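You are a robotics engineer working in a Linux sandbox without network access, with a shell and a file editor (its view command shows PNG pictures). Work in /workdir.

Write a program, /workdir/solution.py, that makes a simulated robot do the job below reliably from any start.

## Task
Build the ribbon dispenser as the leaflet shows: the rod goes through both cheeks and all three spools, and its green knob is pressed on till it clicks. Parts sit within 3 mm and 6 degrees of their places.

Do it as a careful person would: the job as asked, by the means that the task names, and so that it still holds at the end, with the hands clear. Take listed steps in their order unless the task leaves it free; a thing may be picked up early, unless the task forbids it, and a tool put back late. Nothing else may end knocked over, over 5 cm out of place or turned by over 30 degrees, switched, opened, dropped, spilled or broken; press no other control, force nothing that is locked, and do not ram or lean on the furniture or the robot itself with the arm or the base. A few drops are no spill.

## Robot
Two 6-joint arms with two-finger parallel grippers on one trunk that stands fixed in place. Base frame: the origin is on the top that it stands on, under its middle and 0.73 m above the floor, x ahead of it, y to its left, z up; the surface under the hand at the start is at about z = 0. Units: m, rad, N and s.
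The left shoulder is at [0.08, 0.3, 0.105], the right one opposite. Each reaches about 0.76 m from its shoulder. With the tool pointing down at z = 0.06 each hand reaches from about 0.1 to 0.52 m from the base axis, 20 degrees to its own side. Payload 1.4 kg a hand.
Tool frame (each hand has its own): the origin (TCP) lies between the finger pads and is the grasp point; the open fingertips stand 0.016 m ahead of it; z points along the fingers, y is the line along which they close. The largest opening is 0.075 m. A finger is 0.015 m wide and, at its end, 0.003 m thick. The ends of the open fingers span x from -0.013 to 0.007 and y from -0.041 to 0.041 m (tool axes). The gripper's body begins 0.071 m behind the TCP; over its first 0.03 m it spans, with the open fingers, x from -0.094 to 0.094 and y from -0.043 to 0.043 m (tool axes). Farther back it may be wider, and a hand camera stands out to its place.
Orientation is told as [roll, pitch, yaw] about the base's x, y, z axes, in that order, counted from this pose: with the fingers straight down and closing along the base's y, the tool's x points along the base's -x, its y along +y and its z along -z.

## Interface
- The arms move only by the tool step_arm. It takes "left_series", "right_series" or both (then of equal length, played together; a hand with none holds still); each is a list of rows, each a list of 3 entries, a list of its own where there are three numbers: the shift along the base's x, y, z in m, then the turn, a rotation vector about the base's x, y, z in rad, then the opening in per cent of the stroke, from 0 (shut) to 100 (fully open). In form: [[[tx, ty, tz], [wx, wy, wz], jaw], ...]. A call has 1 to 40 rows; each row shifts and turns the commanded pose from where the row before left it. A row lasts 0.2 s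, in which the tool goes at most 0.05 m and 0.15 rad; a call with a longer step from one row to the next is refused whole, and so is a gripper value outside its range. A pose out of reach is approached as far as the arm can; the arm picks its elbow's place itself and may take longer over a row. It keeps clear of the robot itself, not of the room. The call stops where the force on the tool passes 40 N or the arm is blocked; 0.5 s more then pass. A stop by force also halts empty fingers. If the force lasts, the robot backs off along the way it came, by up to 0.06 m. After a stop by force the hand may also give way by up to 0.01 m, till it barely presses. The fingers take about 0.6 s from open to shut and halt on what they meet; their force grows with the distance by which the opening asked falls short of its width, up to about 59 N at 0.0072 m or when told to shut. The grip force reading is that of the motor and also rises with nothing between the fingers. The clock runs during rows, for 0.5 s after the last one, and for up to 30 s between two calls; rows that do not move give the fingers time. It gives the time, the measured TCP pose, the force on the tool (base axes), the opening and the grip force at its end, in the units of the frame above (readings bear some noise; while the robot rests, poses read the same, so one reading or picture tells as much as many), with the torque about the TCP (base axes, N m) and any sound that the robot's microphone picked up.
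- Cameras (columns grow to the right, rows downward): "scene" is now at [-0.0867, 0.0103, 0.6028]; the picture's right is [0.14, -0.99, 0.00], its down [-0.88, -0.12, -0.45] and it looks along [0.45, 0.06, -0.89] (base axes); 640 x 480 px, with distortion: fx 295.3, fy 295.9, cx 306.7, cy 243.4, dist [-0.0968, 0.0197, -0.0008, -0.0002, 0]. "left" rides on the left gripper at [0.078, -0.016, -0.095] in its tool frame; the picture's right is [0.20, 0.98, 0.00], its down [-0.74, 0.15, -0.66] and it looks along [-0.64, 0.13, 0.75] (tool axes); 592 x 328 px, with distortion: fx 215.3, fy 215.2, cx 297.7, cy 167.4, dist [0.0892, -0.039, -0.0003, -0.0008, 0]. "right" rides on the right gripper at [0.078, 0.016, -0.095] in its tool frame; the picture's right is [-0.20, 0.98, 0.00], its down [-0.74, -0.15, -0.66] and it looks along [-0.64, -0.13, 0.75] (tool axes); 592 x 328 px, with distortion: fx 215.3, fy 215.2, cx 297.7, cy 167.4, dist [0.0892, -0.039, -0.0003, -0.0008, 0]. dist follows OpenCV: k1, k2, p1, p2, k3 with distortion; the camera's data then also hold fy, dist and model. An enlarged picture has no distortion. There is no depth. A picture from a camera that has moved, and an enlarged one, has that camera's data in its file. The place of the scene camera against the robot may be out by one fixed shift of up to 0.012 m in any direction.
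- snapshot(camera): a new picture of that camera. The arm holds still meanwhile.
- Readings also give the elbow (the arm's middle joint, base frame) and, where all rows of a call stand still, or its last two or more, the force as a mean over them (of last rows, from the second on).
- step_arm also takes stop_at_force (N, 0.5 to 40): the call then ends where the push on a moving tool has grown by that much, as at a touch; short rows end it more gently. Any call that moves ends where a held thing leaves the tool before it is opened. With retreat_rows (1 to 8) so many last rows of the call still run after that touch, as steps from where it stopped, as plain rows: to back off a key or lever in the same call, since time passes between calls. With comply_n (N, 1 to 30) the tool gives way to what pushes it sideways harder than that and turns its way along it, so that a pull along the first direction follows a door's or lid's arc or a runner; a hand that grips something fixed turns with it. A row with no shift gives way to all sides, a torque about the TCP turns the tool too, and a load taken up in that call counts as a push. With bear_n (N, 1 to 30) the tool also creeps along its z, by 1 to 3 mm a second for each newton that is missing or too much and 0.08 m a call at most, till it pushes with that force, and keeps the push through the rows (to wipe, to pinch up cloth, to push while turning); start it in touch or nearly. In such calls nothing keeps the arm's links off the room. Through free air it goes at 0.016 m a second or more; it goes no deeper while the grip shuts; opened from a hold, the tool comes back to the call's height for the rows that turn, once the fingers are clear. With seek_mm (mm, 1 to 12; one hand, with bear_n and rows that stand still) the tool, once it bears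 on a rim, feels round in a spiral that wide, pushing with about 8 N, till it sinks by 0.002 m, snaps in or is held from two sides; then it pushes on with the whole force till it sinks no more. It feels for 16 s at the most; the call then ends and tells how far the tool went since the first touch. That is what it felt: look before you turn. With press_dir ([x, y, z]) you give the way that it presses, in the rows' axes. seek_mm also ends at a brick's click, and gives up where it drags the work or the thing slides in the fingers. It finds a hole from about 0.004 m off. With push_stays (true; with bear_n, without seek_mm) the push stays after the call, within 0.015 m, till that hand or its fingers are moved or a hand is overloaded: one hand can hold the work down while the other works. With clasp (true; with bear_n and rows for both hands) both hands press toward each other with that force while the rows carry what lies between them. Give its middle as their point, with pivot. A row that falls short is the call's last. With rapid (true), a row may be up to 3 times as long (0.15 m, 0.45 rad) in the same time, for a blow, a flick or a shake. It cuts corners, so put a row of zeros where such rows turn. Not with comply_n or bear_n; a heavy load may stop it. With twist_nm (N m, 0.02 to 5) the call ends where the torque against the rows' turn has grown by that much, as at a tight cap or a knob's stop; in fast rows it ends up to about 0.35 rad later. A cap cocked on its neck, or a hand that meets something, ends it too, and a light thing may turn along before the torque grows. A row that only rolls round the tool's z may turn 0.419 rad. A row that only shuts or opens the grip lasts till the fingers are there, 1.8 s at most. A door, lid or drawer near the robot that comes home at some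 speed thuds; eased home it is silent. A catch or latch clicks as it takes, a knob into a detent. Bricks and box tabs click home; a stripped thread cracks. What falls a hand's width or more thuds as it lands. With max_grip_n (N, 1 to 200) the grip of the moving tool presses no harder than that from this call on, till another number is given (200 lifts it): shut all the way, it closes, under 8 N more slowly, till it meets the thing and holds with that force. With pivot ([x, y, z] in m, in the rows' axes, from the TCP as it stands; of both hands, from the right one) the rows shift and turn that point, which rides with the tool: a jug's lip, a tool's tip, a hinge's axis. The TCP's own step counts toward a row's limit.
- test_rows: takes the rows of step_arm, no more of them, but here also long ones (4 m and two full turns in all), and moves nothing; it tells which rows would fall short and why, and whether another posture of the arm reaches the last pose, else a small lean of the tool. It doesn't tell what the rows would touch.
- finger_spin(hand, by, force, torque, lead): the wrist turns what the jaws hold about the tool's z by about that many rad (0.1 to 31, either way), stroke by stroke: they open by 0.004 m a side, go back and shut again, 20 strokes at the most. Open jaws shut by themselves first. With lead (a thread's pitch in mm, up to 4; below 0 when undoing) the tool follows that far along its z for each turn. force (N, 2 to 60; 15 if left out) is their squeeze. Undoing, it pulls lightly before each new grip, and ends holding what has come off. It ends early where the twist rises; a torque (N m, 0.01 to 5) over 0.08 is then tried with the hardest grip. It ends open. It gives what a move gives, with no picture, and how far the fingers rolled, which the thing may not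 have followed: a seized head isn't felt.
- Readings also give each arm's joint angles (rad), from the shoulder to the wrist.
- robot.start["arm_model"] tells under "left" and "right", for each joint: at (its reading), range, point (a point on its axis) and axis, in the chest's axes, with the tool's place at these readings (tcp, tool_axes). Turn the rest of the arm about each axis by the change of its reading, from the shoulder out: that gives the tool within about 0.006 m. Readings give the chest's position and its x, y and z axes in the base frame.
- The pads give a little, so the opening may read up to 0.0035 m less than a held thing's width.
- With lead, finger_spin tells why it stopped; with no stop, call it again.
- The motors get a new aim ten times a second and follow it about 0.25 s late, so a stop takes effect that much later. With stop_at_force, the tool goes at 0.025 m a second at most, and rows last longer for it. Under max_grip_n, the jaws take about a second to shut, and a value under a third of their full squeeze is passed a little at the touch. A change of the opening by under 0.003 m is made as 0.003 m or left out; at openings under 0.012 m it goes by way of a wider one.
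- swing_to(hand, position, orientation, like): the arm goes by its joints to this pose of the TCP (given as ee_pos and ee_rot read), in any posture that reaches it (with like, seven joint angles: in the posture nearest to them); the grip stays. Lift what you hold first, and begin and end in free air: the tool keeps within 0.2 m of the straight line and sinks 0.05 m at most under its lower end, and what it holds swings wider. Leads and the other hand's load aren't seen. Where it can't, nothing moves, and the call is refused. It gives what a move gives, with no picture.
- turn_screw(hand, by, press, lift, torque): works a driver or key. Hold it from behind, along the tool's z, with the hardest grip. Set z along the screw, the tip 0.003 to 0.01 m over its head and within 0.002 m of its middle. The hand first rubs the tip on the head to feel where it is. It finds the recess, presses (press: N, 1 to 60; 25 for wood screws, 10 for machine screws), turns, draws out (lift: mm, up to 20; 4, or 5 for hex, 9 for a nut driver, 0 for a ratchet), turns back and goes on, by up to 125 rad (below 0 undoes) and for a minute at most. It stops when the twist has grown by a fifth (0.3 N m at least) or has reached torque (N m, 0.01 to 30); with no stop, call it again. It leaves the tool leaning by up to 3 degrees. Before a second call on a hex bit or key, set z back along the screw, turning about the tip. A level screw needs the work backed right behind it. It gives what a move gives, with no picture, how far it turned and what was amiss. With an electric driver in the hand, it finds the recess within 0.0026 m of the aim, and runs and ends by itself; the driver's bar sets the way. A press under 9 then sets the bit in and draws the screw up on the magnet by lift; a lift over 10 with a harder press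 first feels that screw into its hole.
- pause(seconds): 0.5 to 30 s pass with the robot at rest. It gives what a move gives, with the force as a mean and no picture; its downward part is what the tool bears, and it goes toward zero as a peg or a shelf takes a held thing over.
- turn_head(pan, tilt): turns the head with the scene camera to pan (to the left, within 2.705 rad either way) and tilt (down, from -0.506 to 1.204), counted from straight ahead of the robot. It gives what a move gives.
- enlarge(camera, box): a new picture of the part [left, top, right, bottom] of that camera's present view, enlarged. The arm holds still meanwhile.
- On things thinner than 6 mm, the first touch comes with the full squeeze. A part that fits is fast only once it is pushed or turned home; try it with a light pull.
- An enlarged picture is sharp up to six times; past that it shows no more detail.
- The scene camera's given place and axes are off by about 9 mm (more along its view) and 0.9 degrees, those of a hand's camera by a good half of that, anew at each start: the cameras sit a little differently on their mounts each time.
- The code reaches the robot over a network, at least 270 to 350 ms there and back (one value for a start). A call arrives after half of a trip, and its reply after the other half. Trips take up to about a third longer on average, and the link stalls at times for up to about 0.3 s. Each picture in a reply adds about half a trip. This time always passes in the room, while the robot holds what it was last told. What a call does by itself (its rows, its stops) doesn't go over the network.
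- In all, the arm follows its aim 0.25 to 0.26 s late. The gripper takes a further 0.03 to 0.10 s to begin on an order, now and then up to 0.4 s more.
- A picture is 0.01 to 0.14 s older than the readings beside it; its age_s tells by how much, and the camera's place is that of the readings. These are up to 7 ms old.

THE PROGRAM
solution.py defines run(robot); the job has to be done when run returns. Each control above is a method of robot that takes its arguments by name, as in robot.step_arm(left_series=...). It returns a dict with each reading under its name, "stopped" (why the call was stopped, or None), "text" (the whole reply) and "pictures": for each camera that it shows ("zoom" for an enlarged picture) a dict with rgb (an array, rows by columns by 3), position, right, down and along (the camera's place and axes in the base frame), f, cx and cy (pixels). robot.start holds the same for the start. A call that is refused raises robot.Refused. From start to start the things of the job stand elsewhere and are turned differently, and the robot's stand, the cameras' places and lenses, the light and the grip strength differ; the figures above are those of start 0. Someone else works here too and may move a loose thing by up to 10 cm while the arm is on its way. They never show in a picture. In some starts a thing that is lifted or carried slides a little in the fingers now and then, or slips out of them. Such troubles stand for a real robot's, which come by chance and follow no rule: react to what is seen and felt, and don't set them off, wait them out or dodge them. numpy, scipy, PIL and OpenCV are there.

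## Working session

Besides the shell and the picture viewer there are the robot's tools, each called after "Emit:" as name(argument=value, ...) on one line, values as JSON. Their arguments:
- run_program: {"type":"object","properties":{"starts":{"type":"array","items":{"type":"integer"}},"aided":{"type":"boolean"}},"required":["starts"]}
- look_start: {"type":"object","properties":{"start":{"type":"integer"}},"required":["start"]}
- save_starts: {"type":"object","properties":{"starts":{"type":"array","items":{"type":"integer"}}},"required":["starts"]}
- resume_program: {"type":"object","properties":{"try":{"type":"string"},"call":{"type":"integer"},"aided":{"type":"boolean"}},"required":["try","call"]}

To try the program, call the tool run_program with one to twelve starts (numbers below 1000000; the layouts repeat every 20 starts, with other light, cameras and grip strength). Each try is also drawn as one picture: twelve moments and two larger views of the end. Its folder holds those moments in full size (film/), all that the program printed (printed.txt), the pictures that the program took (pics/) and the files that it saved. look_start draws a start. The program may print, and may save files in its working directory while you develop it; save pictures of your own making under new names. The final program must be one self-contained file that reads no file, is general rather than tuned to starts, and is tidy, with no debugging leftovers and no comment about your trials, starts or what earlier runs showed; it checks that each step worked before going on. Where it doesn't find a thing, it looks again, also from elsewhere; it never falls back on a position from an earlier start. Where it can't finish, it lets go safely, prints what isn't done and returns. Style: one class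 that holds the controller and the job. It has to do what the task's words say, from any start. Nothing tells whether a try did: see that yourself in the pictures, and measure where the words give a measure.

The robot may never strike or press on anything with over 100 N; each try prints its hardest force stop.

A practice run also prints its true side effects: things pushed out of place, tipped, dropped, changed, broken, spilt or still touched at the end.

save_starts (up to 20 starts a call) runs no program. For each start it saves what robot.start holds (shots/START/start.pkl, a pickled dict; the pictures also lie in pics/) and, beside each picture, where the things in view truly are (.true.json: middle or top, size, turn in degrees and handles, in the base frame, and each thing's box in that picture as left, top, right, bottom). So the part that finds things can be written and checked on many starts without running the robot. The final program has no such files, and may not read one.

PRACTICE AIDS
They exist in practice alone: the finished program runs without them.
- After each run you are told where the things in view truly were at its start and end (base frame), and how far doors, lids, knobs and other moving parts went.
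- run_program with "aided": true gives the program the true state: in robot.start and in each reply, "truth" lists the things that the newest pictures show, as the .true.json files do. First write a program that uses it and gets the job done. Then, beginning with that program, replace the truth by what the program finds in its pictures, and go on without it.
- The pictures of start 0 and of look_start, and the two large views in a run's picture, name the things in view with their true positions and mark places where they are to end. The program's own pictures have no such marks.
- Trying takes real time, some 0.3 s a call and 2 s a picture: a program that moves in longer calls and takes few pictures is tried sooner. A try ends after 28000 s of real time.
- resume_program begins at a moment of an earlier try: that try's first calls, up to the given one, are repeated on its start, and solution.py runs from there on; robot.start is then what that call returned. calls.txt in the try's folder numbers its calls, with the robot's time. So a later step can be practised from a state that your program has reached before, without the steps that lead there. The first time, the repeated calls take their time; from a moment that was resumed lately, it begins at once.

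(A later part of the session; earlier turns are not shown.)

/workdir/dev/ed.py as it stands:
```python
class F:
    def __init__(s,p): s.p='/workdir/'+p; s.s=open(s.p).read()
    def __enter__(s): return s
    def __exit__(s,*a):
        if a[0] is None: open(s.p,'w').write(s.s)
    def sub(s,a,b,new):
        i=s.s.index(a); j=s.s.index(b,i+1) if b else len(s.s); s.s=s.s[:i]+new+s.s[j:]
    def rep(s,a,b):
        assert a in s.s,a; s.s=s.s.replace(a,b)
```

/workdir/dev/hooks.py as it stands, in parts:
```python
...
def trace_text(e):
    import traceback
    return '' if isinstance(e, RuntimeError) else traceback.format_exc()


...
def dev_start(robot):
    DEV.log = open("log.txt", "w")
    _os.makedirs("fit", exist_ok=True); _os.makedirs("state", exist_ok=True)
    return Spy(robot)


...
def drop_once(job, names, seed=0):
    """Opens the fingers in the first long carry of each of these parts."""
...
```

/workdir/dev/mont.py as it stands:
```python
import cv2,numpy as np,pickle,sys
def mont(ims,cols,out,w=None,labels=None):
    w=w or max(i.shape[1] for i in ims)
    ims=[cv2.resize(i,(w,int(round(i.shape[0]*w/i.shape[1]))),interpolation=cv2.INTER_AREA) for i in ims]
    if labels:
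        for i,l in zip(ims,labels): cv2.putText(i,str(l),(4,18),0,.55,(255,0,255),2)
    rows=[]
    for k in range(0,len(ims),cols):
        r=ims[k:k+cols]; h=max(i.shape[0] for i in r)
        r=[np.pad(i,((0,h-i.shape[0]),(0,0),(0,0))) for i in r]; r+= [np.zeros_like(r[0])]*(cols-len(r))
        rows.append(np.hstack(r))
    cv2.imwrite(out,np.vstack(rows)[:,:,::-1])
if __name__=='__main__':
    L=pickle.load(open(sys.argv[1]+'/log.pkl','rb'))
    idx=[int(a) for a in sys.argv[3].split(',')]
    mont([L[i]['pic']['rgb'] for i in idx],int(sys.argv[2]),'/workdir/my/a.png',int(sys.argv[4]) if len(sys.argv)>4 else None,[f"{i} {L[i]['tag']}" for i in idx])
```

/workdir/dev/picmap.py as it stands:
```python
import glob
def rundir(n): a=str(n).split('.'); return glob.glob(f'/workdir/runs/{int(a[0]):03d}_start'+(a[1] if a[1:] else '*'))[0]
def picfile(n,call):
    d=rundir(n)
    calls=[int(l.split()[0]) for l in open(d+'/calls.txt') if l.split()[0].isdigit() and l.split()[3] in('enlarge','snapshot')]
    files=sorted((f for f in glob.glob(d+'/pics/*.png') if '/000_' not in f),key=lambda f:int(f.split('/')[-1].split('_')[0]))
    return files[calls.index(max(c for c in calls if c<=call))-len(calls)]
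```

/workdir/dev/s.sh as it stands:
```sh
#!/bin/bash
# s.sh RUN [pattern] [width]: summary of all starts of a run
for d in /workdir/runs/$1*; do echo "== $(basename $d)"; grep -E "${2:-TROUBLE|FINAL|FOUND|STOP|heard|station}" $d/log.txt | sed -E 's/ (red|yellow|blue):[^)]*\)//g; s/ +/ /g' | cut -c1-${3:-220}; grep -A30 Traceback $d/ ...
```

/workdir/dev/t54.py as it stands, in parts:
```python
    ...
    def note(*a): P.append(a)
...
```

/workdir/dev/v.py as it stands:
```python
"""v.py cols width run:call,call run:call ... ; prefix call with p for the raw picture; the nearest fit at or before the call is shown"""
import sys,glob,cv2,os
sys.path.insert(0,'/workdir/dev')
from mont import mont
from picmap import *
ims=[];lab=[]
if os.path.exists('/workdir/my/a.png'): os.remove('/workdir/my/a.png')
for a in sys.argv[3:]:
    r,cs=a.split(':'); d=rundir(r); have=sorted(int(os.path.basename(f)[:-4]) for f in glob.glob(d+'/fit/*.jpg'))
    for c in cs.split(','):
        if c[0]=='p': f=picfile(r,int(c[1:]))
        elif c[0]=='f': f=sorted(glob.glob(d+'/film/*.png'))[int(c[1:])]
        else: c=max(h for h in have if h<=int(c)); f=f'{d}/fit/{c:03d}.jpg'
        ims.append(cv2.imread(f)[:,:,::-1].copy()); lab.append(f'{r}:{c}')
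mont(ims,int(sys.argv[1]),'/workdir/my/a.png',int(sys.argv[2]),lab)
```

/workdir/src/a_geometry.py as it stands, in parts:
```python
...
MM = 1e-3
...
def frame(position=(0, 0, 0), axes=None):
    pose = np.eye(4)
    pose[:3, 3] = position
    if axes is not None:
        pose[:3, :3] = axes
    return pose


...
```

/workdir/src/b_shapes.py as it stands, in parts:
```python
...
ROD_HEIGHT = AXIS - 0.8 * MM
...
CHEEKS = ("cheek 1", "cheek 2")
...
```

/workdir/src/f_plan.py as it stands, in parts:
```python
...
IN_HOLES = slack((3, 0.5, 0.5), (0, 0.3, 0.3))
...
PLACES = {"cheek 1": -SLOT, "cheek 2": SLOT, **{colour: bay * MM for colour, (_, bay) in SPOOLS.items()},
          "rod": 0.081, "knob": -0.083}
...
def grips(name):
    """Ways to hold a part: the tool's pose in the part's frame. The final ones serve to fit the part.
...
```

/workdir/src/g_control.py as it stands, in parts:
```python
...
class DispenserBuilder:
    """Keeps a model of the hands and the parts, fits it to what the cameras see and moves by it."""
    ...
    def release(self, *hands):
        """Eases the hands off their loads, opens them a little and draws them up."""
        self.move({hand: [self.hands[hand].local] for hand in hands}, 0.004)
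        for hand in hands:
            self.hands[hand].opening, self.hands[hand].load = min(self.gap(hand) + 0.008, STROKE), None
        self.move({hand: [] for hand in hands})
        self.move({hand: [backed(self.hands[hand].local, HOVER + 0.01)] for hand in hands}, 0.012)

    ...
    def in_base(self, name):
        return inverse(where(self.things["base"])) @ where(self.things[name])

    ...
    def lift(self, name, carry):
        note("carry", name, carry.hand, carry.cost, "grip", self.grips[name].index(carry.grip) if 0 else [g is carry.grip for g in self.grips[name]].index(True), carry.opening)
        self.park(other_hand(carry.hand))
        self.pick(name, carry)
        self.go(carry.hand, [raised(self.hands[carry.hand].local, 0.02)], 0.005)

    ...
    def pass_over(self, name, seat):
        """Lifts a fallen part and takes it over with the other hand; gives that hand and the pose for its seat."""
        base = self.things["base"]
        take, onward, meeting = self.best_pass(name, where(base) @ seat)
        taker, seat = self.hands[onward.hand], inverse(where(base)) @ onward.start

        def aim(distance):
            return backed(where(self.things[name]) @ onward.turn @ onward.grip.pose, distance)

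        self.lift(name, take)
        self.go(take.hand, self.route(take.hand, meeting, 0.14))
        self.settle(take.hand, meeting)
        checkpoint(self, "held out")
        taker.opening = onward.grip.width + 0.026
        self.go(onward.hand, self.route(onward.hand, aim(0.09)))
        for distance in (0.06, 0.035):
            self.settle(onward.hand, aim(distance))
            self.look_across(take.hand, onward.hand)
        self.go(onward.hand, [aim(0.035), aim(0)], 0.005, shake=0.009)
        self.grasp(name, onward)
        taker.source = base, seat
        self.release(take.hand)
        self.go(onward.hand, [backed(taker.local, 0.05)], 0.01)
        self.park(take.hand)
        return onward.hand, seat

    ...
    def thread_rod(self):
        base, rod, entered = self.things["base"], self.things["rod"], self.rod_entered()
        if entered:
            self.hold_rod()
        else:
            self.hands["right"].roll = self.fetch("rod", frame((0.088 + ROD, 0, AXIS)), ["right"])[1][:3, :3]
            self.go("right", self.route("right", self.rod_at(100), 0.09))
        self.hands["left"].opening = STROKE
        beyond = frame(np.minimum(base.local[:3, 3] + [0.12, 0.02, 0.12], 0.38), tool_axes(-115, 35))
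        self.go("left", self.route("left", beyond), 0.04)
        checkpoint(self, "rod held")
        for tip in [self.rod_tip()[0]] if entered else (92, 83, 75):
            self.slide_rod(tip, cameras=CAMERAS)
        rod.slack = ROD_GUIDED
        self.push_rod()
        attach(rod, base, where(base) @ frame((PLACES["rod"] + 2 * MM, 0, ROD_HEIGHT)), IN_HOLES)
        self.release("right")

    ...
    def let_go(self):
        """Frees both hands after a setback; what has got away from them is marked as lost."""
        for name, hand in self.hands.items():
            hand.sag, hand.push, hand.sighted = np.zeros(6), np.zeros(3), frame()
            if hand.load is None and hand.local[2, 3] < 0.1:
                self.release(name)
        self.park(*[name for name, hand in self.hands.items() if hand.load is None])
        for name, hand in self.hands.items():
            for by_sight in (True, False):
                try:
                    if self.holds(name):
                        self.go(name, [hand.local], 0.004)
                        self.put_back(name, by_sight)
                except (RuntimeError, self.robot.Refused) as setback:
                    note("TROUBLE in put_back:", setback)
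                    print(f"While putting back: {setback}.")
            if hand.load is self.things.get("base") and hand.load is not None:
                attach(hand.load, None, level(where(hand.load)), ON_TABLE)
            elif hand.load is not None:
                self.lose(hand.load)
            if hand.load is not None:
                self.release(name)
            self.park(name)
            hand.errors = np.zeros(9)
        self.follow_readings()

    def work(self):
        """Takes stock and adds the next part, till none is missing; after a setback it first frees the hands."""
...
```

```bash
cd /workdir && export OMP_NUM_THREADS=1 && PYTHONPATH=dev python3 - <<'E'
from ed import F
import re
s=open('src/g_control.py').read()
s=re.sub(r'(?m)^ *note\("   pass".*\n','',s)
open('src/g_control.py','w').write(s)
with F('src/g_control.py') as f:
    f.rep('''            if hand.load is None and hand.local[2, 3] < 0.1:
''','''            if hand.load is None:
''')
    f.rep('frame((PLACES["rod"] + 2 * MM, 0, ROD_HEIGHT)), IN_HOLES)\n        self.release("right")','frame((self.in_base("rod")[0, 3], 0, ROD_HEIGHT)), IN_HOLES)\n        self.release("right")')
    f.rep('''        self.lift(name, take)
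''','''        note("PASS", take.hand, [g is onward.grip for g in self.grips[name]].index(True), meeting[:3, 2])
        self.lift(name, take)
''')
E
cat > dev/r_dc.py <<'E'
MOST_SETBACKS = 6


def run(robot):
    job = DispenserBuilder(dev_start(robot))
    drop_once(job, ["cheek 1", "cheek 2"])
    add = job.add_part

    def add_part(name):
        if name not in CHEEKS:
            note("CHEEKS DONE")
            raise KeyError("cheeks done")
        add(name)
    job.add_part = add_part
    try:
        job.work()
    except KeyError as e:
        print(e)
    except Exception as e:
        note("TROUBLE CRASH", repr(e), trace_text(e))
E
python3 dev/build.py dev/r_dc.py; cat my/t53.txt | cut -c1-200
```

```text
2185 lines
== 35.101 0 89 cheek 2
```

Emit:
run_program(starts=[160,161,162,163,164,165,166,167,168,169,170,171], aided=true)

```text
start 160: the program ran to its end; ended at 24 s after 19 calls; force stops 0; side effects: none; picture: runs/038_start160/film.png
truly, at the start (base frame, m): dispenser base middle [0.227, -0.079, 0.018], turned 2.0 degrees; red ribbon spool middle [0.356, 0.065, 0.036], turned 90.0 degrees; yellow ribbon spool middle [0.357, 0.181, 0.036], turned 90.0 degrees; blue ribbon spool middle [0.357, 0.125, 0.036], turned 90.0 degrees; dispenser cheek middle [0.073, 0.086, 0.037], turned 31.0 degrees; dispenser cheek middle [0.117, 0.113, 0.037], turned 31.0 degrees; dispenser rod middle [0.279, -0.241, 0.023], turned -53.0 degrees; end knob middle [0.198, -0.208, 0.022], turned 130.0 degrees; letter l type block middle [0.27, 0.269, 0.012], turned -75.0 degrees; letter a type block middle [0.247, 0.338, 0.012], turned -71.0 degrees; dispenser leaflet middle [0.531, -0.163, 0.133], turned -88.0 degrees; rod rest middle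 [0.257, -0.253, 0.012], turned -56.0 degrees; letter u type block middle [0.292, 0.44, 0.012], turned -157.0 degrees; spool rest middle [0.357, 0.121, 0.009], turned -90.0 degrees; lock wedge middle [0.18, 0.265, 0.011], turned -77.0 degrees; letter t type block middle [0.167, 0.334, 0.012], turned -96.0 degrees
truly, at the end (base frame, m): dispenser base middle [0.227, -0.079, 0.018], turned 2.0 degrees; red ribbon spool middle [0.356, 0.065, 0.036], turned 90.0 degrees; yellow ribbon spool middle [0.357, 0.181, 0.036], turned 90.0 degrees; blue ribbon spool middle [0.357, 0.125, 0.036], turned 90.0 degrees; dispenser cheek middle [0.073, 0.086, 0.037], turned 31.0 degrees; dispenser cheek middle [0.117, 0.113, 0.037], turned 31.0 degrees; dispenser rod middle [0.279, -0.241, 0.023], turned -53.0 degrees; end knob middle [0.198, -0.208, 0.022], turned 130.0 degrees; rod rest middle [0.257, -0.253, 0.012], turned -56.0 degrees; slotted rack middle [0.095, 0.099, 0.008], turned -59.0 degrees; spool rest middle [0.357, 0.121, 0.009], turned -90.0 degrees; dispenser leaflet middle [0.531, -0.163, 0.133], turned -88.0 degrees; lock wedge middle [0.18, 0.265, 0.011], turned -77.0 degrees

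start 161: the program ran to its end; ended at 14 s after 13 calls; force stops 0; side effects: none; picture: runs/038_start161/film.png
truly, at the start (base frame, m): dispenser base middle [0.187, 0.053, 0.018], turned -168.0 degrees; red ribbon spool middle [0.363, 0.119, 0.036], turned 82.0 degrees; yellow ribbon spool middle [0.38, 0.234, 0.036], turned 82.0 degrees; blue ribbon spool middle [0.372, 0.179, 0.036], turned 82.0 degrees; dispenser cheek middle [0.241, 0.211, 0.037], turned 33.0 degrees; dispenser cheek middle [0.284, 0.239, 0.037], turned 33.0 degrees; dispenser rod middle [0.385, -0.131, 0.023], turned -106.0 degrees; end knob middle [0.364, -0.046, 0.022], turned 77.0 degrees; spool rest middle [0.371, 0.175, 0.009], turned -98.0 degrees; slotted rack middle [0.263, 0.225, 0.008], turned -57.0 degrees; letter l type block middle [0.386, 0.463, 0.012], turned -84.0 degrees; rod rest middle [0.363, -0.12, 0.012], turned -110.0 degrees; lock wedge middle [0.296, 0.472, 0.011], turned -86.0 degrees; letter a type block middle [0.372, 0.535, 0.012], turned -80.0 degrees; letter t type block middle [0.293, 0.542, 0.012], turned -105.0 degrees; dispenser leaflet middle [0.593, 0.059, 0.133], turned -95.0 degrees
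truly, at the end (base frame, m): dispenser base middle [0.187, 0.053, 0.018], turned -168.0 degrees; red ribbon spool middle [0.363, 0.119, 0.036], turned 82.0 degrees; yellow ribbon spool middle [0.38, 0.234, 0.036], turned 82.0 degrees; blue ribbon spool middle [0.372, 0.179, 0.036], turned 82.0 degrees; dispenser cheek middle [0.241, 0.211, 0.037], turned 33.0 degrees; dispenser cheek middle [0.284, 0.239, 0.037], turned 33.0 degrees; dispenser rod middle [0.385, -0.131, 0.023], turned -106.0 degrees; end knob middle [0.364, -0.046, 0.022], turned 77.0 degrees; lock wedge middle [0.296, 0.472, 0.011], turned -86.0 degrees; letter t type block middle [0.293, 0.542, 0.012], turned -105.0 degrees; letter l type block middle [0.386, 0.463, 0.012], turned -84.0 degrees; slotted rack middle [0.263, 0.225, 0.008], turned -57.0 degrees; letter a type block middle [0.372, 0.535, 0.012], turned -80.0 degrees; spool rest middle [0.371, 0.175, 0.009], turned -98.0 degrees; letter u type block middle [0.432, 0.629, 0.012], turned -166.0 degrees; rod rest middle [0.363, -0.12, 0.012], turned -110.0 degrees

start 162: the program ran to its end; ended at 24 s after 19 calls; force stops 0; side effects: none; picture: runs/038_start162/film.png
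truly, at the start (base frame, m): dispenser base middle [0.239, 0.089, 0.018], turned 20.0 degrees; red ribbon spool middle [0.387, 0.17, 0.036], turned 92.0 degrees; yellow ribbon spool middle [0.383, 0.286, 0.036], turned 92.0 degrees; blue ribbon spool middle [0.385, 0.23, 0.036], turned 92.0 degrees; dispenser cheek middle [0.242, 0.229, 0.037], turned 22.0 degrees; dispenser cheek middle [0.29, 0.249, 0.037], turned 22.0 degrees; dispenser rod middle [0.338, -0.146, 0.023], turned -94.0 degrees; end knob middle [0.299, -0.067, 0.022], turned 89.0 degrees; spool rest middle [0.385, 0.226, 0.009], turned -88.0 degrees; letter l type block middle [0.331, 0.414, 0.012], turned -77.0 degrees; slotted rack middle [0.266, 0.239, 0.008], turned -68.0 degrees; rod rest middle [0.314, -0.14, 0.012], turned -98.0 degrees; letter a type block middle [0.309, 0.483, 0.012], turned -73.0 degrees; dispenser leaflet middle [0.556, 0.045, 0.133], turned -86.0 degrees; letter u type block middle [0.357, 0.584, 0.012], turned -159.0 degrees; letter h type block middle [0.36, 0.674, 0.012], turned -95.0 degrees
truly, at the end (base frame, m): dispenser base middle [0.239, 0.089, 0.018], turned 20.0 degrees; red ribbon spool middle [0.387, 0.17, 0.036], turned 92.0 degrees; yellow ribbon spool middle [0.383, 0.286, 0.036], turned 92.0 degrees; blue ribbon spool middle [0.385, 0.23, 0.036], turned 92.0 degrees; dispenser cheek middle [0.242, 0.229, 0.037], turned 22.0 degrees; dispenser cheek middle [0.29, 0.249, 0.037], turned 22.0 degrees; dispenser rod middle [0.338, -0.146, 0.023], turned -94.0 degrees; end knob middle [0.299, -0.067, 0.022], turned 89.0 degrees; slotted rack middle [0.266, 0.239, 0.008], turned -68.0 degrees; spool rest middle [0.385, 0.226, 0.009], turned -88.0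 degrees; rod rest middle [0.314, -0.14, 0.012], turned -98.0 degrees; dispenser leaflet middle [0.556, 0.045, 0.133], turned -86.0 degrees; lock wedge middle [0.241, 0.412, 0.011], turned -79.0 degrees; letter l type block middle [0.331, 0.414, 0.012], turned -77.0 degrees; letter a type block middle [0.309, 0.483, 0.012], turned -73.0 degrees

start 163: the program ran to its end; ended at 25 s after 19 calls; force stops 0; side effects: none; picture: runs/038_start163/film.png
truly, at the start (base frame, m): dispenser base middle [0.186, 0.002, 0.018], turned 51.0 degrees; red ribbon spool middle [0.328, 0.166, 0.036], turned 83.0 degrees; yellow ribbon spool middle [0.342, 0.281, 0.036], turned 83.0 degrees; blue ribbon spool middle [0.335, 0.225, 0.036], turned 83.0 degrees; dispenser cheek middle [0.157, 0.181, 0.037], turned 4.0 degrees; dispenser cheek middle [0.209, 0.185, 0.037], turned 4.0 degrees; dispenser rod middle [0.383, -0.165, 0.023], turned -76.0 degrees; end knob middle [0.322, -0.102, 0.022], turned 107.0 degrees; spool rest middle [0.335, 0.221, 0.009], turned -97.0 degrees; rod rest middle [0.358, -0.167, 0.012], turned -79.0 degrees; letter l type block middle [0.263, 0.394, 0.012], turned -75.0 degrees; letter a type block middle [0.239, 0.463, 0.012], turned -71.0 degrees; slotted rack middle [0.183, 0.183, 0.008], turned -86.0 degrees; dispenser leaflet middle [0.524, 0.041, 0.133], turned -85.0 degrees; letter t type block middle [0.159, 0.458, 0.012], turned -96.0 degrees; letter u type block middle [0.283, 0.566, 0.012], turned -157.0 degrees
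truly, at the end (base frame, m): dispenser base middle [0.186, 0.002, 0.018], turned 51.0 degrees; red ribbon spool middle [0.328, 0.166, 0.036], turned 83.0 degrees; yellow ribbon spool middle [0.342, 0.281, 0.036], turned 83.0 degrees; blue ribbon spool middle [0.335, 0.225, 0.036], turned 83.0 degrees; dispenser cheek middle [0.157, 0.181, 0.037], turned 4.0 degrees; dispenser cheek middle [0.209, 0.185, 0.037], turned 4.0 degrees; dispenser rod middle [0.383, -0.165, 0.023], turned -76.0 degrees; end knob middle [0.322, -0.102, 0.022], turned 107.0 degrees; slotted rack middle [0.183, 0.183, 0.008], turned -86.0 degrees; rod rest middle [0.358, -0.167, 0.012], turned -79.0 degrees; spool rest middle [0.335, 0.221, 0.009], turned -97.0 degrees; dispenser leaflet middle [0.524, 0.041, 0.133], turned -85.0 degrees; letter l type block middle [0.263, 0.394, 0.012], turned -75.0 degrees

start 164: the program ran to its end; ended at 24 s after 19 calls; force stops 0; side effects: none; picture: runs/038_start164/film.png
truly, at the start (base frame, m): dispenser base middle [0.257, -0.007, 0.018], turned 53.0 degrees; red ribbon spool middle [0.4, 0.036, 0.036], turned 96.0 degrees; yellow ribbon spool middle [0.388, 0.151, 0.036], turned 96.0 degrees; blue ribbon spool middle [0.394, 0.095, 0.036], turned 96.0 degrees; dispenser cheek middle [0.222, 0.176, 0.037], turned 6.0 degrees; dispenser cheek middle [0.273, 0.181, 0.037], turned 6.0 degrees; dispenser rod middle [0.344, -0.237, 0.023], turned -66.0 degrees; end knob middle [0.273, -0.185, 0.022], turned 117.0 degrees; letter l type block middle [0.338, 0.296, 0.012], turned -74.0 degrees; letter a type block middle [0.313, 0.364, 0.012], turned -70.0 degrees; rod rest middle [0.319, -0.242, 0.012], turned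 -70.0 degrees; lock wedge middle [0.248, 0.289, 0.011], turned -76.0 degrees; letter t type block middle [0.233, 0.358, 0.012], turned -95.0 degrees; letter u type block middle [0.355, 0.467, 0.012], turned -156.0 degrees; slotted rack middle [0.248, 0.179, 0.008], turned -84.0 degrees; spool rest middle [0.394, 0.091, 0.009], turned -84.0 degrees
truly, at the end (base frame, m): dispenser base middle [0.257, -0.007, 0.018], turned 53.0 degrees; red ribbon spool middle [0.4, 0.036, 0.036], turned 96.0 degrees; yellow ribbon spool middle [0.388, 0.151, 0.036], turned 96.0 degrees; blue ribbon spool middle [0.394, 0.095, 0.036], turned 96.0 degrees; dispenser cheek middle [0.222, 0.176, 0.037], turned 6.0 degrees; dispenser cheek middle [0.273, 0.181, 0.037], turned 6.0 degrees; dispenser rod middle [0.344, -0.237, 0.023], turned -66.0 degrees; end knob middle [0.273, -0.185, 0.022], turned 117.0 degrees; spool rest middle [0.394, 0.091, 0.009], turned -84.0 degrees; slotted rack middle [0.248, 0.179, 0.008], turned -84.0 degrees; rod rest middle [0.319, -0.242, 0.012], turned -70.0 degrees; lock wedge middle [0.248, 0.289, 0.011], turned -76.0 degrees; letter l type block middle [0.338, 0.296, 0.012], turned -74.0 degrees; dispenser leaflet middle [0.595, -0.151, 0.133], turned -89.0 degrees; letter t type block middle [0.233, 0.358, 0.012], turned -95.0 degrees; letter a type block middle [0.313, 0.364, 0.012], turned -70.0 degrees

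start 165: the program ran to its end; ended at 25 s after 19 calls; force stops 0; side effects: none; picture: runs/038_start165/film.png
truly, at the start (base frame, m): dispenser base middle [0.238, -0.103, 0.018], turned 35.0 degrees; red ribbon spool middle [0.425, 0.031, 0.036], turned 102.0 degrees; yellow ribbon spool middle [0.401, 0.145, 0.036], turned 102.0 degrees; blue ribbon spool middle [0.412, 0.09, 0.036], turned 102.0 degrees; dispenser cheek middle [0.158, 0.177, 0.037], turned -19.0 degrees; dispenser cheek middle [0.207, 0.161, 0.037], turned -19.0 degrees; dispenser rod middle [0.333, -0.335, 0.023], turned -76.0 degrees; end knob middle [0.271, -0.272, 0.022], turned 107.0 degrees; letter l type block middle [0.365, 0.283, 0.012], turned -77.0 degrees; letter a type block middle [0.343, 0.353, 0.012], turned -73.0 degrees; rod rest middle [0.308, -0.337, 0.012], turned -79.0 degrees; lock wedge middle [0.275, 0.281, 0.011], turned -79.0 degrees; letter t type block middle [0.264, 0.351, 0.012], turned -98.0 degrees; letter u type block middle [0.391, 0.454, 0.012], turned -159.0 degrees; spool rest middle [0.413, 0.086, 0.009], turned -78.0 degrees; letter h type block middle [0.395, 0.544, 0.012], turned -95.0 degrees
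truly, at the end (base frame, m): dispenser base middle [0.312, -0.138, 0.018], turned 36.0 degrees; red ribbon spool middle [0.425, 0.031, 0.036], turned 102.0 degrees; yellow ribbon spool middle [0.401, 0.145, 0.036], turned 102.0 degrees; blue ribbon spool middle [0.412, 0.09, 0.036], turned 102.0 degrees; dispenser cheek middle [0.158, 0.177, 0.037], turned -19.0 degrees; dispenser cheek middle [0.207, 0.161, 0.037], turned -19.0 degrees; dispenser rod middle [0.333, -0.335, 0.023], turned -76.0 degrees; end knob middle [0.271, -0.272, 0.022], turned 107.0 degrees; rod rest middle [0.308, -0.337, 0.012], turned -79.0 degrees; spool rest middle [0.413, 0.086, 0.009], turned -78.0 degrees; slotted rack middle [0.182, 0.169, 0.008], turned -109.0 degrees; dispenser leaflet middle [0.6, -0.084, 0.133], turned -92.0 degrees; letter l type block middle [0.365, 0.283, 0.012], turned -77.0 degrees

start 166: the program ran to its end; ended at 23 s after 19 calls; force stops 0; side effects: none; picture: runs/038_start166/film.png
truly, at the start (base frame, m): dispenser base middle [0.266, 0.013, 0.018], turned 106.0 degrees; red ribbon spool middle [0.411, 0.036, 0.036], turned 93.0 degrees; yellow ribbon spool middle [0.405, 0.151, 0.036], turned 93.0 degrees; blue ribbon spool middle [0.408, 0.096, 0.036], turned 93.0 degrees; dispenser cheek middle [0.211, 0.186, 0.037], turned 4.0 degrees; dispenser cheek middle [0.263, 0.19, 0.037], turned 4.0 degrees; dispenser rod middle [0.426, -0.195, 0.023], turned -52.0 degrees; end knob middle [0.345, -0.163, 0.022], turned 131.0 degrees; letter l type block middle [0.337, 0.364, 0.012], turned -73.0 degrees; rod rest middle [0.404, -0.207, 0.012], turned -56.0 degrees; lock wedge middle [0.248, 0.357, 0.011], turned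 -75.0 degrees; letter a type block middle [0.312, 0.432, 0.012], turned -69.0 degrees; slotted rack middle [0.237, 0.188, 0.008], turned -86.0 degrees; spool rest middle [0.408, 0.092, 0.009], turned -87.0 degrees; letter u type block middle [0.353, 0.536, 0.012], turned -155.0 degrees; dispenser leaflet middle [0.601, -0.056, 0.133], turned -87.0 degrees
truly, at the end (base frame, m): dispenser base middle [0.266, 0.013, 0.018], turned 106.0 degrees; red ribbon spool middle [0.411, 0.036, 0.036], turned 93.0 degrees; yellow ribbon spool middle [0.405, 0.151, 0.036], turned 93.0 degrees; blue ribbon spool middle [0.408, 0.096, 0.036], turned 93.0 degrees; dispenser cheek middle [0.211, 0.186, 0.037], turned 4.0 degrees; dispenser cheek middle [0.263, 0.19, 0.037], turned 4.0 degrees; dispenser rod middle [0.426, -0.195, 0.023], turned -52.0 degrees; end knob middle [0.345, -0.163, 0.022], turned 131.0 degrees; spool rest middle [0.408, 0.092, 0.009], turned -87.0 degrees; slotted rack middle [0.237, 0.188, 0.008], turned -86.0 degrees; rod rest middle [0.404, -0.207, 0.012], turned -56.0 degrees; dispenser leaflet middle [0.601, -0.056, 0.133], turned -87.0 degrees; letter l type block middle [0.337, 0.364, 0.012], turned -73.0 degrees; letter t type block middle [0.232, 0.426, 0.012], turned -94.0 degrees; letter a type block middle [0.312, 0.432, 0.012], turned -69.0 degrees

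start 167: the program ran to its end; ended at 25 s after 19 calls; force stops 0; side effects: none; picture: runs/038_start167/film.png
truly, at the start (base frame, m): dispenser base middle [0.212, -0.048, 0.018], turned -112.0 degrees; red ribbon spool middle [0.334, -0.041, 0.036], turned 81.0 degrees; yellow ribbon spool middle [0.351, 0.074, 0.036], turned 81.0 degrees; blue ribbon spool middle [0.343, 0.018, 0.036], turned 81.0 degrees; dispenser cheek middle [0.122, 0.134, 0.037], turned -15.0 degrees; dispenser cheek middle [0.172, 0.12, 0.037], turned -15.0 degrees; dispenser rod middle [0.23, -0.34, 0.023], turned -105.0 degrees; end knob middle [0.207, -0.255, 0.022], turned 78.0 degrees; letter a type block middle [0.299, 0.311, 0.012], turned -79.0 degrees; letter l type block middle [0.312, 0.24, 0.012], turned -83.0 degrees; rod rest middle [0.207, -0.329, 0.012], turned -109.0 degrees; letter u type block middle [0.358, 0.406, 0.012], turned -165.0 degrees; letter t type block middle [0.219, 0.319, 0.012], turned -104.0 degrees; lock wedge middle [0.223, 0.248, 0.011], turned -85.0 degrees; letter h type block middle [0.372, 0.495, 0.012], turned -101.0 degrees; type leaflet middle [0.586, 0.495, 0.133], turned -95.0 degrees
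truly, at the end (base frame, m): dispenser base middle [0.212, -0.048, 0.018], turned -112.0 degrees; red ribbon spool middle [0.334, -0.041, 0.036], turned 81.0 degrees; yellow ribbon spool middle [0.351, 0.074, 0.036], turned 81.0 degrees; blue ribbon spool middle [0.343, 0.018, 0.036], turned 81.0 degrees; dispenser cheek middle [0.122, 0.134, 0.037], turned -15.0 degrees; dispenser cheek middle [0.172, 0.12, 0.037], turned -15.0 degrees; dispenser rod middle [0.23, -0.34, 0.023], turned -105.0 degrees; end knob middle [0.207, -0.255, 0.022], turned 78.0 degrees; rod rest middle [0.207, -0.329, 0.012], turned -109.0 degrees; spool rest middle [0.342, 0.014, 0.009], turned -99.0 degrees; slotted rack middle [0.147, 0.127, 0.008], turned -105.0 degrees; dispenser leaflet middle [0.498, -0.055, 0.133], turned -96.0 degrees; lock wedge middle [0.223, 0.248, 0.011], turned -85.0 degrees; letter l type block middle [0.312, 0.24, 0.012], turned -83.0 degrees; letter t type block middle [0.219, 0.319, 0.012], turned -104.0 degrees; letter a type block middle [0.299, 0.311, 0.012], turned -79.0 degrees

start 168: the program ran to its end; ended at 25 s after 19 calls; force stops 0; side effects: none; picture: runs/038_start168/film.png
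truly, at the start (base frame, m): dispenser base middle [0.192, -0.125, 0.018], turned -30.0 degrees; red ribbon spool middle [0.342, 0.111, 0.036], turned 98.0 degrees; yellow ribbon spool middle [0.325, 0.226, 0.036], turned 98.0 degrees; blue ribbon spool middle [0.333, 0.17, 0.036], turned 98.0 degrees; dispenser cheek middle [0.121, 0.074, 0.037], turned 23.0 degrees; dispenser cheek middle [0.169, 0.094, 0.037], turned 23.0 degrees; dispenser rod middle [0.4, -0.203, 0.023], turned -74.0 degrees; end knob middle [0.337, -0.143, 0.022], turned 109.0 degrees; letter l type block middle [0.289, 0.281, 0.012], turned -73.0 degrees; rod rest middle [0.375, -0.206, 0.012], turned -78.0 degrees; letter a type block middle [0.262, 0.349, 0.012], turned -69.0 degrees; spool rest middle [0.334, 0.166, 0.009], turned -82.0 degrees; letter u type block middle [0.302, 0.453, 0.012], turned -155.0 degrees; lock wedge middle [0.199, 0.272, 0.011], turned -75.0 degrees; letter t type block middle [0.182, 0.341, 0.012], turned -94.0 degrees; letter h type block middle [0.299, 0.543, 0.012], turned -91.0 degrees
truly, at the end (base frame, m): dispenser base middle [0.192, -0.125, 0.018], turned -30.0 degrees; red ribbon spool middle [0.342, 0.111, 0.036], turned 98.0 degrees; yellow ribbon spool middle [0.325, 0.226, 0.036], turned 98.0 degrees; blue ribbon spool middle [0.333, 0.17, 0.036], turned 98.0 degrees; dispenser cheek middle [0.121, 0.074, 0.037], turned 23.0 degrees; dispenser cheek middle [0.169, 0.094, 0.037], turned 23.0 degrees; end knob middle [0.337, -0.143, 0.022], turned 109.0 degrees; letter t type block middle [0.182, 0.341, 0.012], turned -94.0 degrees; letter a type block middle [0.262, 0.349, 0.012], turned -69.0 degrees; letter u type block middle [0.302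, 0.453, 0.012], turned -155.0 degrees; lock wedge middle [0.199, 0.272, 0.011], turned -75.0 degrees; letter l type block middle [0.289, 0.281, 0.012], turned -73.0 degrees; letter h type block middle [0.299, 0.543, 0.012], turned -91.0 degrees; rod rest middle [0.375, -0.206, 0.012], turned -78.0 degrees; slotted rack middle [0.145, 0.084, 0.008], turned -67.0 degrees; spool rest middle [0.334, 0.166, 0.009], turned -82.0 degrees

start 169: the program ran to its end; ended at 24 s after 19 calls; force stops 0; side effects: none; picture: runs/038_start169/film.png
truly, at the start (base frame, m): dispenser base middle [0.188, -0.015, 0.018], turned 134.0 degrees; red ribbon spool middle [0.399, 0.101, 0.036], turned 90.0 degrees; yellow ribbon spool middle [0.4, 0.217, 0.036], turned 90.0 degrees; blue ribbon spool middle [0.399, 0.161, 0.036], turned 90.0 degrees; dispenser cheek middle [0.19, 0.142, 0.037], turned 17.0 degrees; dispenser cheek middle [0.24, 0.157, 0.037], turned 17.0 degrees; dispenser rod middle [0.434, -0.122, 0.023], turned -69.0 degrees; end knob middle [0.366, -0.066, 0.022], turned 113.0 degrees; letter l type block middle [0.327, 0.357, 0.012], turned -73.0 degrees; spool rest middle [0.399, 0.157, 0.009], turned -90.0 degrees; letter a type block middle [0.301, 0.425, 0.012], turned -69.0 degrees; lock wedge middle [0.237, 0.349, 0.011], turned -75.0 degrees; rod rest middle [0.409, -0.126, 0.012], turned -73.0 degrees; slotted rack middle [0.215, 0.15, 0.008], turned -73.0 degrees; letter u type block middle [0.343, 0.528, 0.012], turned -155.0 degrees; dispenser leaflet middle [0.59, 0.067, 0.133], turned -82.0 degrees
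truly, at the end (base frame, m): dispenser base middle [0.111, 0.03, 0.018], turned 134.0 degrees; red ribbon spool middle [0.399, 0.101, 0.036], turned 90.0 degrees; yellow ribbon spool middle [0.4, 0.217, 0.036], turned 90.0 degrees; blue ribbon spool middle [0.399, 0.161, 0.036], turned 90.0 degrees; dispenser cheek middle [0.19, 0.142, 0.037], turned 17.0 degrees; dispenser cheek middle [0.24, 0.157, 0.037], turned 17.0 degrees; dispenser rod middle [0.434, -0.122, 0.023], turned -69.0 degrees; letter t type block middle [0.221, 0.418, 0.012], turned -94.0 degrees; lock wedge middle [0.237, 0.349, 0.011], turned -75.0 degrees; letter a type block middle [0.301, 0.425, 0.012], turned -69.0 degrees; letter l type block middle [0.327, 0.357, 0.012], turned -73.0 degrees; slotted rack middle [0.215, 0.15, 0.008], turned -73.0 degrees; letter u type block middle [0.343, 0.528, 0.012], turned -155.0 degrees; rod rest middle [0.409, -0.126, 0.012], turned -73.0 degrees; letter h type block middle [0.34, 0.619, 0.012], turned -91.0 degrees; spool rest middle [0.399, 0.157, 0.009], turned -90.0 degrees

start 170: the program ran to its end; ended at 24 s after 19 calls; force stops 0; side effects: none; picture: runs/038_start170/film.png
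truly, at the start (base frame, m): dispenser base middle [0.185, -0.059, 0.018], turned 41.0 degrees; red ribbon spool middle [0.402, 0.218, 0.036], turned 86.0 degrees; yellow ribbon spool middle [0.411, 0.334, 0.036], turned 86.0 degrees; blue ribbon spool middle [0.407, 0.278, 0.036], turned 86.0 degrees; dispenser cheek middle [0.253, 0.166, 0.037], turned -33.0 degrees; dispenser cheek middle [0.296, 0.137, 0.037], turned -33.0 degrees; dispenser rod middle [0.419, -0.204, 0.023], turned -93.0 degrees; end knob middle [0.379, -0.126, 0.022], turned 90.0 degrees; spool rest middle [0.406, 0.274, 0.009], turned -94.0 degrees; letter l type block middle [0.39, 0.392, 0.012], turned -84.0 degrees; rod rest middle [0.395, -0.198, 0.012], turned -97.0 degrees; lock wedge middle [0.3, 0.401, 0.011], turned -86.0 degrees; letter a type block middle [0.377, 0.464, 0.012], turned -80.0 degrees; slotted rack middle [0.275, 0.151, 0.008], turned -123.0 degrees; letter t type block middle [0.297, 0.472, 0.012], turned -105.0 degrees; letter u type block middle [0.436, 0.559, 0.012], turned -166.0 degrees
truly, at the end (base frame, m): dispenser base middle [0.185, -0.059, 0.018], turned 41.0 degrees; red ribbon spool middle [0.402, 0.218, 0.036], turned 86.0 degrees; yellow ribbon spool middle [0.411, 0.334, 0.036], turned 86.0 degrees; blue ribbon spool middle [0.407, 0.278, 0.036], turned 86.0 degrees; dispenser cheek middle [0.253, 0.166, 0.037], turned -33.0 degrees; dispenser cheek middle [0.296, 0.137, 0.037], turned -33.0 degrees; dispenser rod middle [0.419, -0.204, 0.023], turned -93.0 degrees; end knob middle [0.379, -0.126, 0.022], turned 90.0 degrees; slotted rack middle [0.275, 0.151, 0.008], turned -123.0 degrees; rod rest middle [0.395, -0.198, 0.012], turned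 -97.0 degrees; dispenser leaflet middle [0.587, -0.079, 0.133], turned -92.0 degrees; spool rest middle [0.406, 0.274, 0.009], turned -94.0 degrees

start 171: the program ran to its end; ended at 22 s after 19 calls; force stops 0; side effects: none; picture: runs/038_start171/film.png
truly, at the start (base frame, m): dispenser base middle [0.108, 0.113, 0.018], turned 4.0 degrees; red ribbon spool middle [0.386, 0.244, 0.036], turned 87.0 degrees; yellow ribbon spool middle [0.391, 0.36, 0.036], turned 87.0 degrees; blue ribbon spool middle [0.388, 0.304, 0.036], turned 87.0 degrees; dispenser cheek middle [0.24, 0.297, 0.037], turned -26.0 degrees; dispenser cheek middle [0.287, 0.275, 0.037], turned -26.0 degrees; dispenser rod middle [0.429, -0.054, 0.023], turned -69.0 degrees; end knob middle [0.36, 0.001, 0.022], turned 114.0 degrees; spool rest middle [0.388, 0.3, 0.009], turned -93.0 degrees; slotted rack middle [0.263, 0.286, 0.008], turned -116.0 degrees; letter l type block middle [0.338, 0.435, 0.012], turned -74.0 degrees; lock wedge middle [0.249, 0.428, 0.011], turned -76.0 degrees; letter a type block middle [0.313, 0.503, 0.012], turned -70.0 degrees; dispenser leaflet middle [0.584, 0.121, 0.133], turned -88.0 degrees; rod rest middle [0.404, -0.058, 0.012], turned -72.0 degrees; letter t type block middle [0.233, 0.497, 0.012], turned -95.0 degrees
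truly, at the end (base frame, m): dispenser base middle [0.108, 0.113, 0.018], turned 4.0 degrees; red ribbon spool middle [0.386, 0.244, 0.036], turned 87.0 degrees; yellow ribbon spool middle [0.391, 0.36, 0.036], turned 87.0 degrees; blue ribbon spool middle [0.388, 0.304, 0.036], turned 87.0 degrees; dispenser cheek middle [0.24, 0.297, 0.037], turned -26.0 degrees; dispenser cheek middle [0.287, 0.275, 0.037], turned -26.0 degrees; dispenser rod middle [0.429, -0.054, 0.023], turned -69.0 degrees; end knob middle [0.36, 0.001, 0.022], turned 114.0 degrees; slotted rack middle [0.263, 0.286, 0.008], turned -116.0 degrees; spool rest middle [0.388, 0.3, 0.009], turned -93.0 degrees; rod rest middle [0.404, -0.058, 0.012], turned -72.0 degrees; lock wedge middle [0.249, 0.428, 0.011], turned -76.0 degrees; letter l type block middle [0.338, 0.435, 0.012], turned -74.0 degrees; letter t type block middle [0.233, 0.497, 0.012], turned -95.0 degrees; letter a type block middle [0.313, 0.503, 0.012], turned -70.0 degrees
```

```bash
cd /workdir && cut -c1-200 my/t53.txt; dev/s.sh 038 'TROUBLE|FOUND|DROP|PASS|DONE|SEAT' 130
```

```text
== 35.101 0 89 cheek 2
   lock spool rest [853, 852]
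  fit s89 spool rest:90(-0.9 -0.0 -0.0 y-0.1) red:77(-1.0 0.3 -0.2) yellow:69(-1.7 -0.0 -0.1) blue:83(-1.6 -0.4 -0.2)
   lock cheek 2 [46, 46, 46, 46, 46, 46]
   lock cheek 2 [59, 55, 54, 53, 44, 28]
   seats cheek 2 [-0.02 -0.13]
   loose cheek 2 [ 0.44  0.41 -0.39  0.37 -0.36 -0.34  0.29  0.28]
  fit s93 c2:51(-9.7 19.2 4.1 y-18.7) 0.43897329140994007
   loose cheek 2 [-0.48  0.48 -0.48 -0.48 -0.48  0.48  0.47  0.46]
  fit s94 c2:65(-1.4 -0.3 -0.1 y-43.9) 0.4840831939750725
   loose cheek 2 [-0.29  0.25 -0.24  0.22 -0.21  0.21  0.17  0.14]
  fit s95 c2:40(-25.1 -18.6 23.7 y18.9) 0.2938113647004484
    out of pictures
    26s
== 35.107 0 56 cheek 1
   lock spool rest [982, 979]
  fit s56 spool rest:98 red:96(-1.9 -0.0 -0.3) yellow:74(-1.3 -0.6 -0.2) blue:72(-1.7 0.1 -0.1)
   lock cheek 1 [51, 51, 51, 50, 50, 46]
   lock cheek 1 [27, 25, 24, 24, 23, 17]
   seats cheek 1 [ 0.08 -0.04]
   loose cheek 1 [-0.39  0.35  0.34  0.34  0.34  0.33  0.32  0.31]
  fit s60 c1:48(-8.7 -31.6 37.7 y18.0 t59) 0.38745160892696584
   loose cheek 1 [ 0.06  0.06  0.05 -0.05  0.04  0.03  0.03  0.02]
  fit s61 c1:4(-63.4 -3.4 5.2 y12.2 t59) 0.06299775422606434
   loose cheek 1 [ 0.37  0.37 -0.34  0.34  0.33  0.32  0.32  0.3 ]
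  fit s62 c1:34(-7.6 -27.1 21.6 y24.8 t59) 0.3717348099991028
   loose cheek 1 [0.46 0.45 0.45 0.45 0.44 0.44 0.44 0.44]
  fit s63 c1:39(-8.6 -3.8 15.5 y-0.3 t8) 0.456149610133026
   loose cheek 1 [0.42 0.36 0.35 0.35 0.34 0.34 0.32 0.28]
  fit s64 c1:37(-1.8 -28.0 26.5 y21.3 t59) 0.4217775412575106
   loose cheek 1 [-0.32 -0.32 -0.31  0.31  0.19 -0.19  0.18  0.18]
  fit s65 c1:39(-23.7 -27.2 11.7 y27.0 t59) 0.3171186778862793
   loose cheek 1 [-0.31 -0.31 -0.3   0.3   0.24  0.24  0.22  0.21]
  fit s66 c1:35(0.4 -18.6 58.4 y29.8 t59) 0.3113080687417706
FOUND cheek 1 scene 0.46 None [168.5  115.88  61.87] [ 0.14 -0.01  0.99] (-8.6 -3.8 15.5 y-0.3 t8)
    59s
== 35.106 1 281 rod
== 038_start160
[19 23] TROUBLE CRASH AttributeError("Can't get local object 'run.<locals>.add_part'") Traceback (most recent call last):
== 038_start161
[13 4] TROUBLE RuntimeError('the base is not in sight') 
[13 4] TROUBLE CRASH AttributeError("Can't get local object 'run.<locals>.add_part'") Traceback (most recent call last):
== 038_start162
[19 24] TROUBLE CRASH AttributeError("Can't get local object 'run.<locals>.add_part'") Traceback (most recent call last):
== 038_start163
[19 24] TROUBLE CRASH AttributeError("Can't get local object 'run.<locals>.add_part'") Traceback (most recent call last):
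== 038_start164
[19 24] TROUBLE CRASH AttributeError("Can't get local object 'run.<locals>.add_part'") Traceback (most recent call last):
== 038_start165
[19 25] TROUBLE CRASH AttributeError("Can't get local object 'run.<locals>.add_part'") Traceback (most recent call last):
== 038_start166
[19 23] TROUBLE CRASH AttributeError("Can't get local object 'run.<locals>.add_part'") Traceback (most recent call last):
== 038_start167
[19 25] TROUBLE CRASH AttributeError("Can't get local object 'run.<locals>.add_part'") Traceback (most recent call last):
== 038_start168
[19 25] TROUBLE CRASH AttributeError("Can't get local object 'run.<locals>.add_part'") Traceback (most recent call last):
== 038_start169
[19 24] TROUBLE CRASH AttributeError("Can't get local object 'run.<locals>.add_part'") Traceback (most recent call last):
== 038_start170
[19 24] TROUBLE CRASH AttributeError("Can't get local object 'run.<locals>.add_part'") Traceback (most recent call last):
== 038_start171
[19 22] TROUBLE CRASH AttributeError("Can't get local object 'run.<locals>.add_part'") Traceback (most recent call last):
```

```bash
cd /workdir && cat > dev/r_dc.py <<'E'
MOST_SETBACKS = 6
_add = DispenserBuilder.add_part


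def _add_part(self, name):
    if name not in CHEEKS:
        note("CHEEKS DONE")
        raise KeyError("cheeks done")
    _add(self, name)


DispenserBuilder.add_part = _add_part


def run(robot):
    job = DispenserBuilder(dev_start(robot))
    drop_once(job, ["cheek 1", "cheek 2"])
    try:
        job.work()
    except KeyError as e:
        print(e)
    except Exception as e:
        note("TROUBLE CRASH", repr(e), trace_text(e))
E
python3 dev/build.py dev/r_dc.py; grep -v '^ ' runs/038_start161/log.txt | cut -c1-200 | head -12; for s in 165 169; do grep -E 'try' runs/038_start$s/log.txt | cut -c1-150; done; ls runs/038_start161/pics | head -30; python3 dev/v.py 3 1500 38.161:p1,p7,p8,p9,p10,p11
```

```text
2188 lines
[2 4]   step 10  l [209.3 409.8 129.3] F[1.9 0.8 2.2] g75.0/0 r [ 210.6 -413.1  131.3] F[ 1.2 -0.1  1.5] g75.0/0 
[9 4] try base [0.15 0.15 0.16] (407.8 -96.7 -0.5 y164.6)
[10 4] try base [0.17 0.15 0.17] (384.5 55.4 -0.5 y-144.7)
[11 4] try base [0.2  0.19 0.2 ] (363.0 -99.9 -0.5 y-107.8)
[12 4] try base [0.18 0.15 0.18] (402.9 -147.9 -0.5 y163.4)
[13 4] try base [0.18 0.17 0.15] (358.7 -141.2 -0.5 y-107.7)
[13 4] TROUBLE RuntimeError('the base is not in sight') 
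[13 4] TROUBLE CRASH AttributeError("Can't get local object 'run.<locals>.add_part'") Traceback (most recent call last):
RuntimeError: the base is not in sight

During handling of the above exception, another exception occurred:

[9 4] try base [0.97 0.88 0.97] (-1.0 -0.3 -0.3 y-0.4)
[11 4] try rod rest [0.39 0.89 0.39] (0.1 -0.9 0.2 y-0.3)
[13 4] try rack [0.94 0.28 0.92] (-0.6 -0.0 -0.5 y0.3)
[15 4] try spool rest [0.56 0.84 0.56] 
[9 4] try base [0.91 0.79 0.91] (-1.3 -1.0 -0.6 y-0.1)
[11 4] try rod rest [0.29 0.66 0.32] 
[13 4] try rack [0.91 0.25 0.91] (-1.7 -1.2 -0.6 y-0.2)
[15 4] try spool rest [0.45 0.81 0.45] (-2.7 -1.4 -0.1 y-0.3)
000_left.json
000_left.png
000_right.json
000_right.png
000_scene.json
000_scene.png
003_scene.json
003_scene.png
004_zoom.json
004_zoom.png
005_zoom.json
005_zoom.png
006_zoom.json
006_zoom.png
007_zoom.json
007_zoom.png
008_scene.json
008_scene.png
009_zoom.json
009_zoom.png
010_zoom.json
010_zoom.png
011_zoom.json
011_zoom.png
012_zoom.json
012_zoom.png
013_zoom.json
013_zoom.pngTraceback (most recent call last):
  File "/workdir/dev/v.py", line 11, in <module>
    if c[0]=='p': f=picfile(r,int(c[1:]))
                    ~~~~~~~^^^^^^^^^^^^^^
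  File "/workdir/dev/picmap.py", line 7, in picfile
    return files[calls.index(max(c for c in calls if c<=call))-len(calls)]
                             ~~~^^^^^^^^^^^^^^^^^^^^^^^^^^^^^
ValueError: max() iterable argument is empty
```

View /workdir/my/a.png

```text
The path /workdir/my/a.png does not exist. Please provide a valid path.
```

```bash
cd /workdir && python3 dev/v.py 2 1280 38.161:p3,p8,p9,p10
```

```text
(no output)
```

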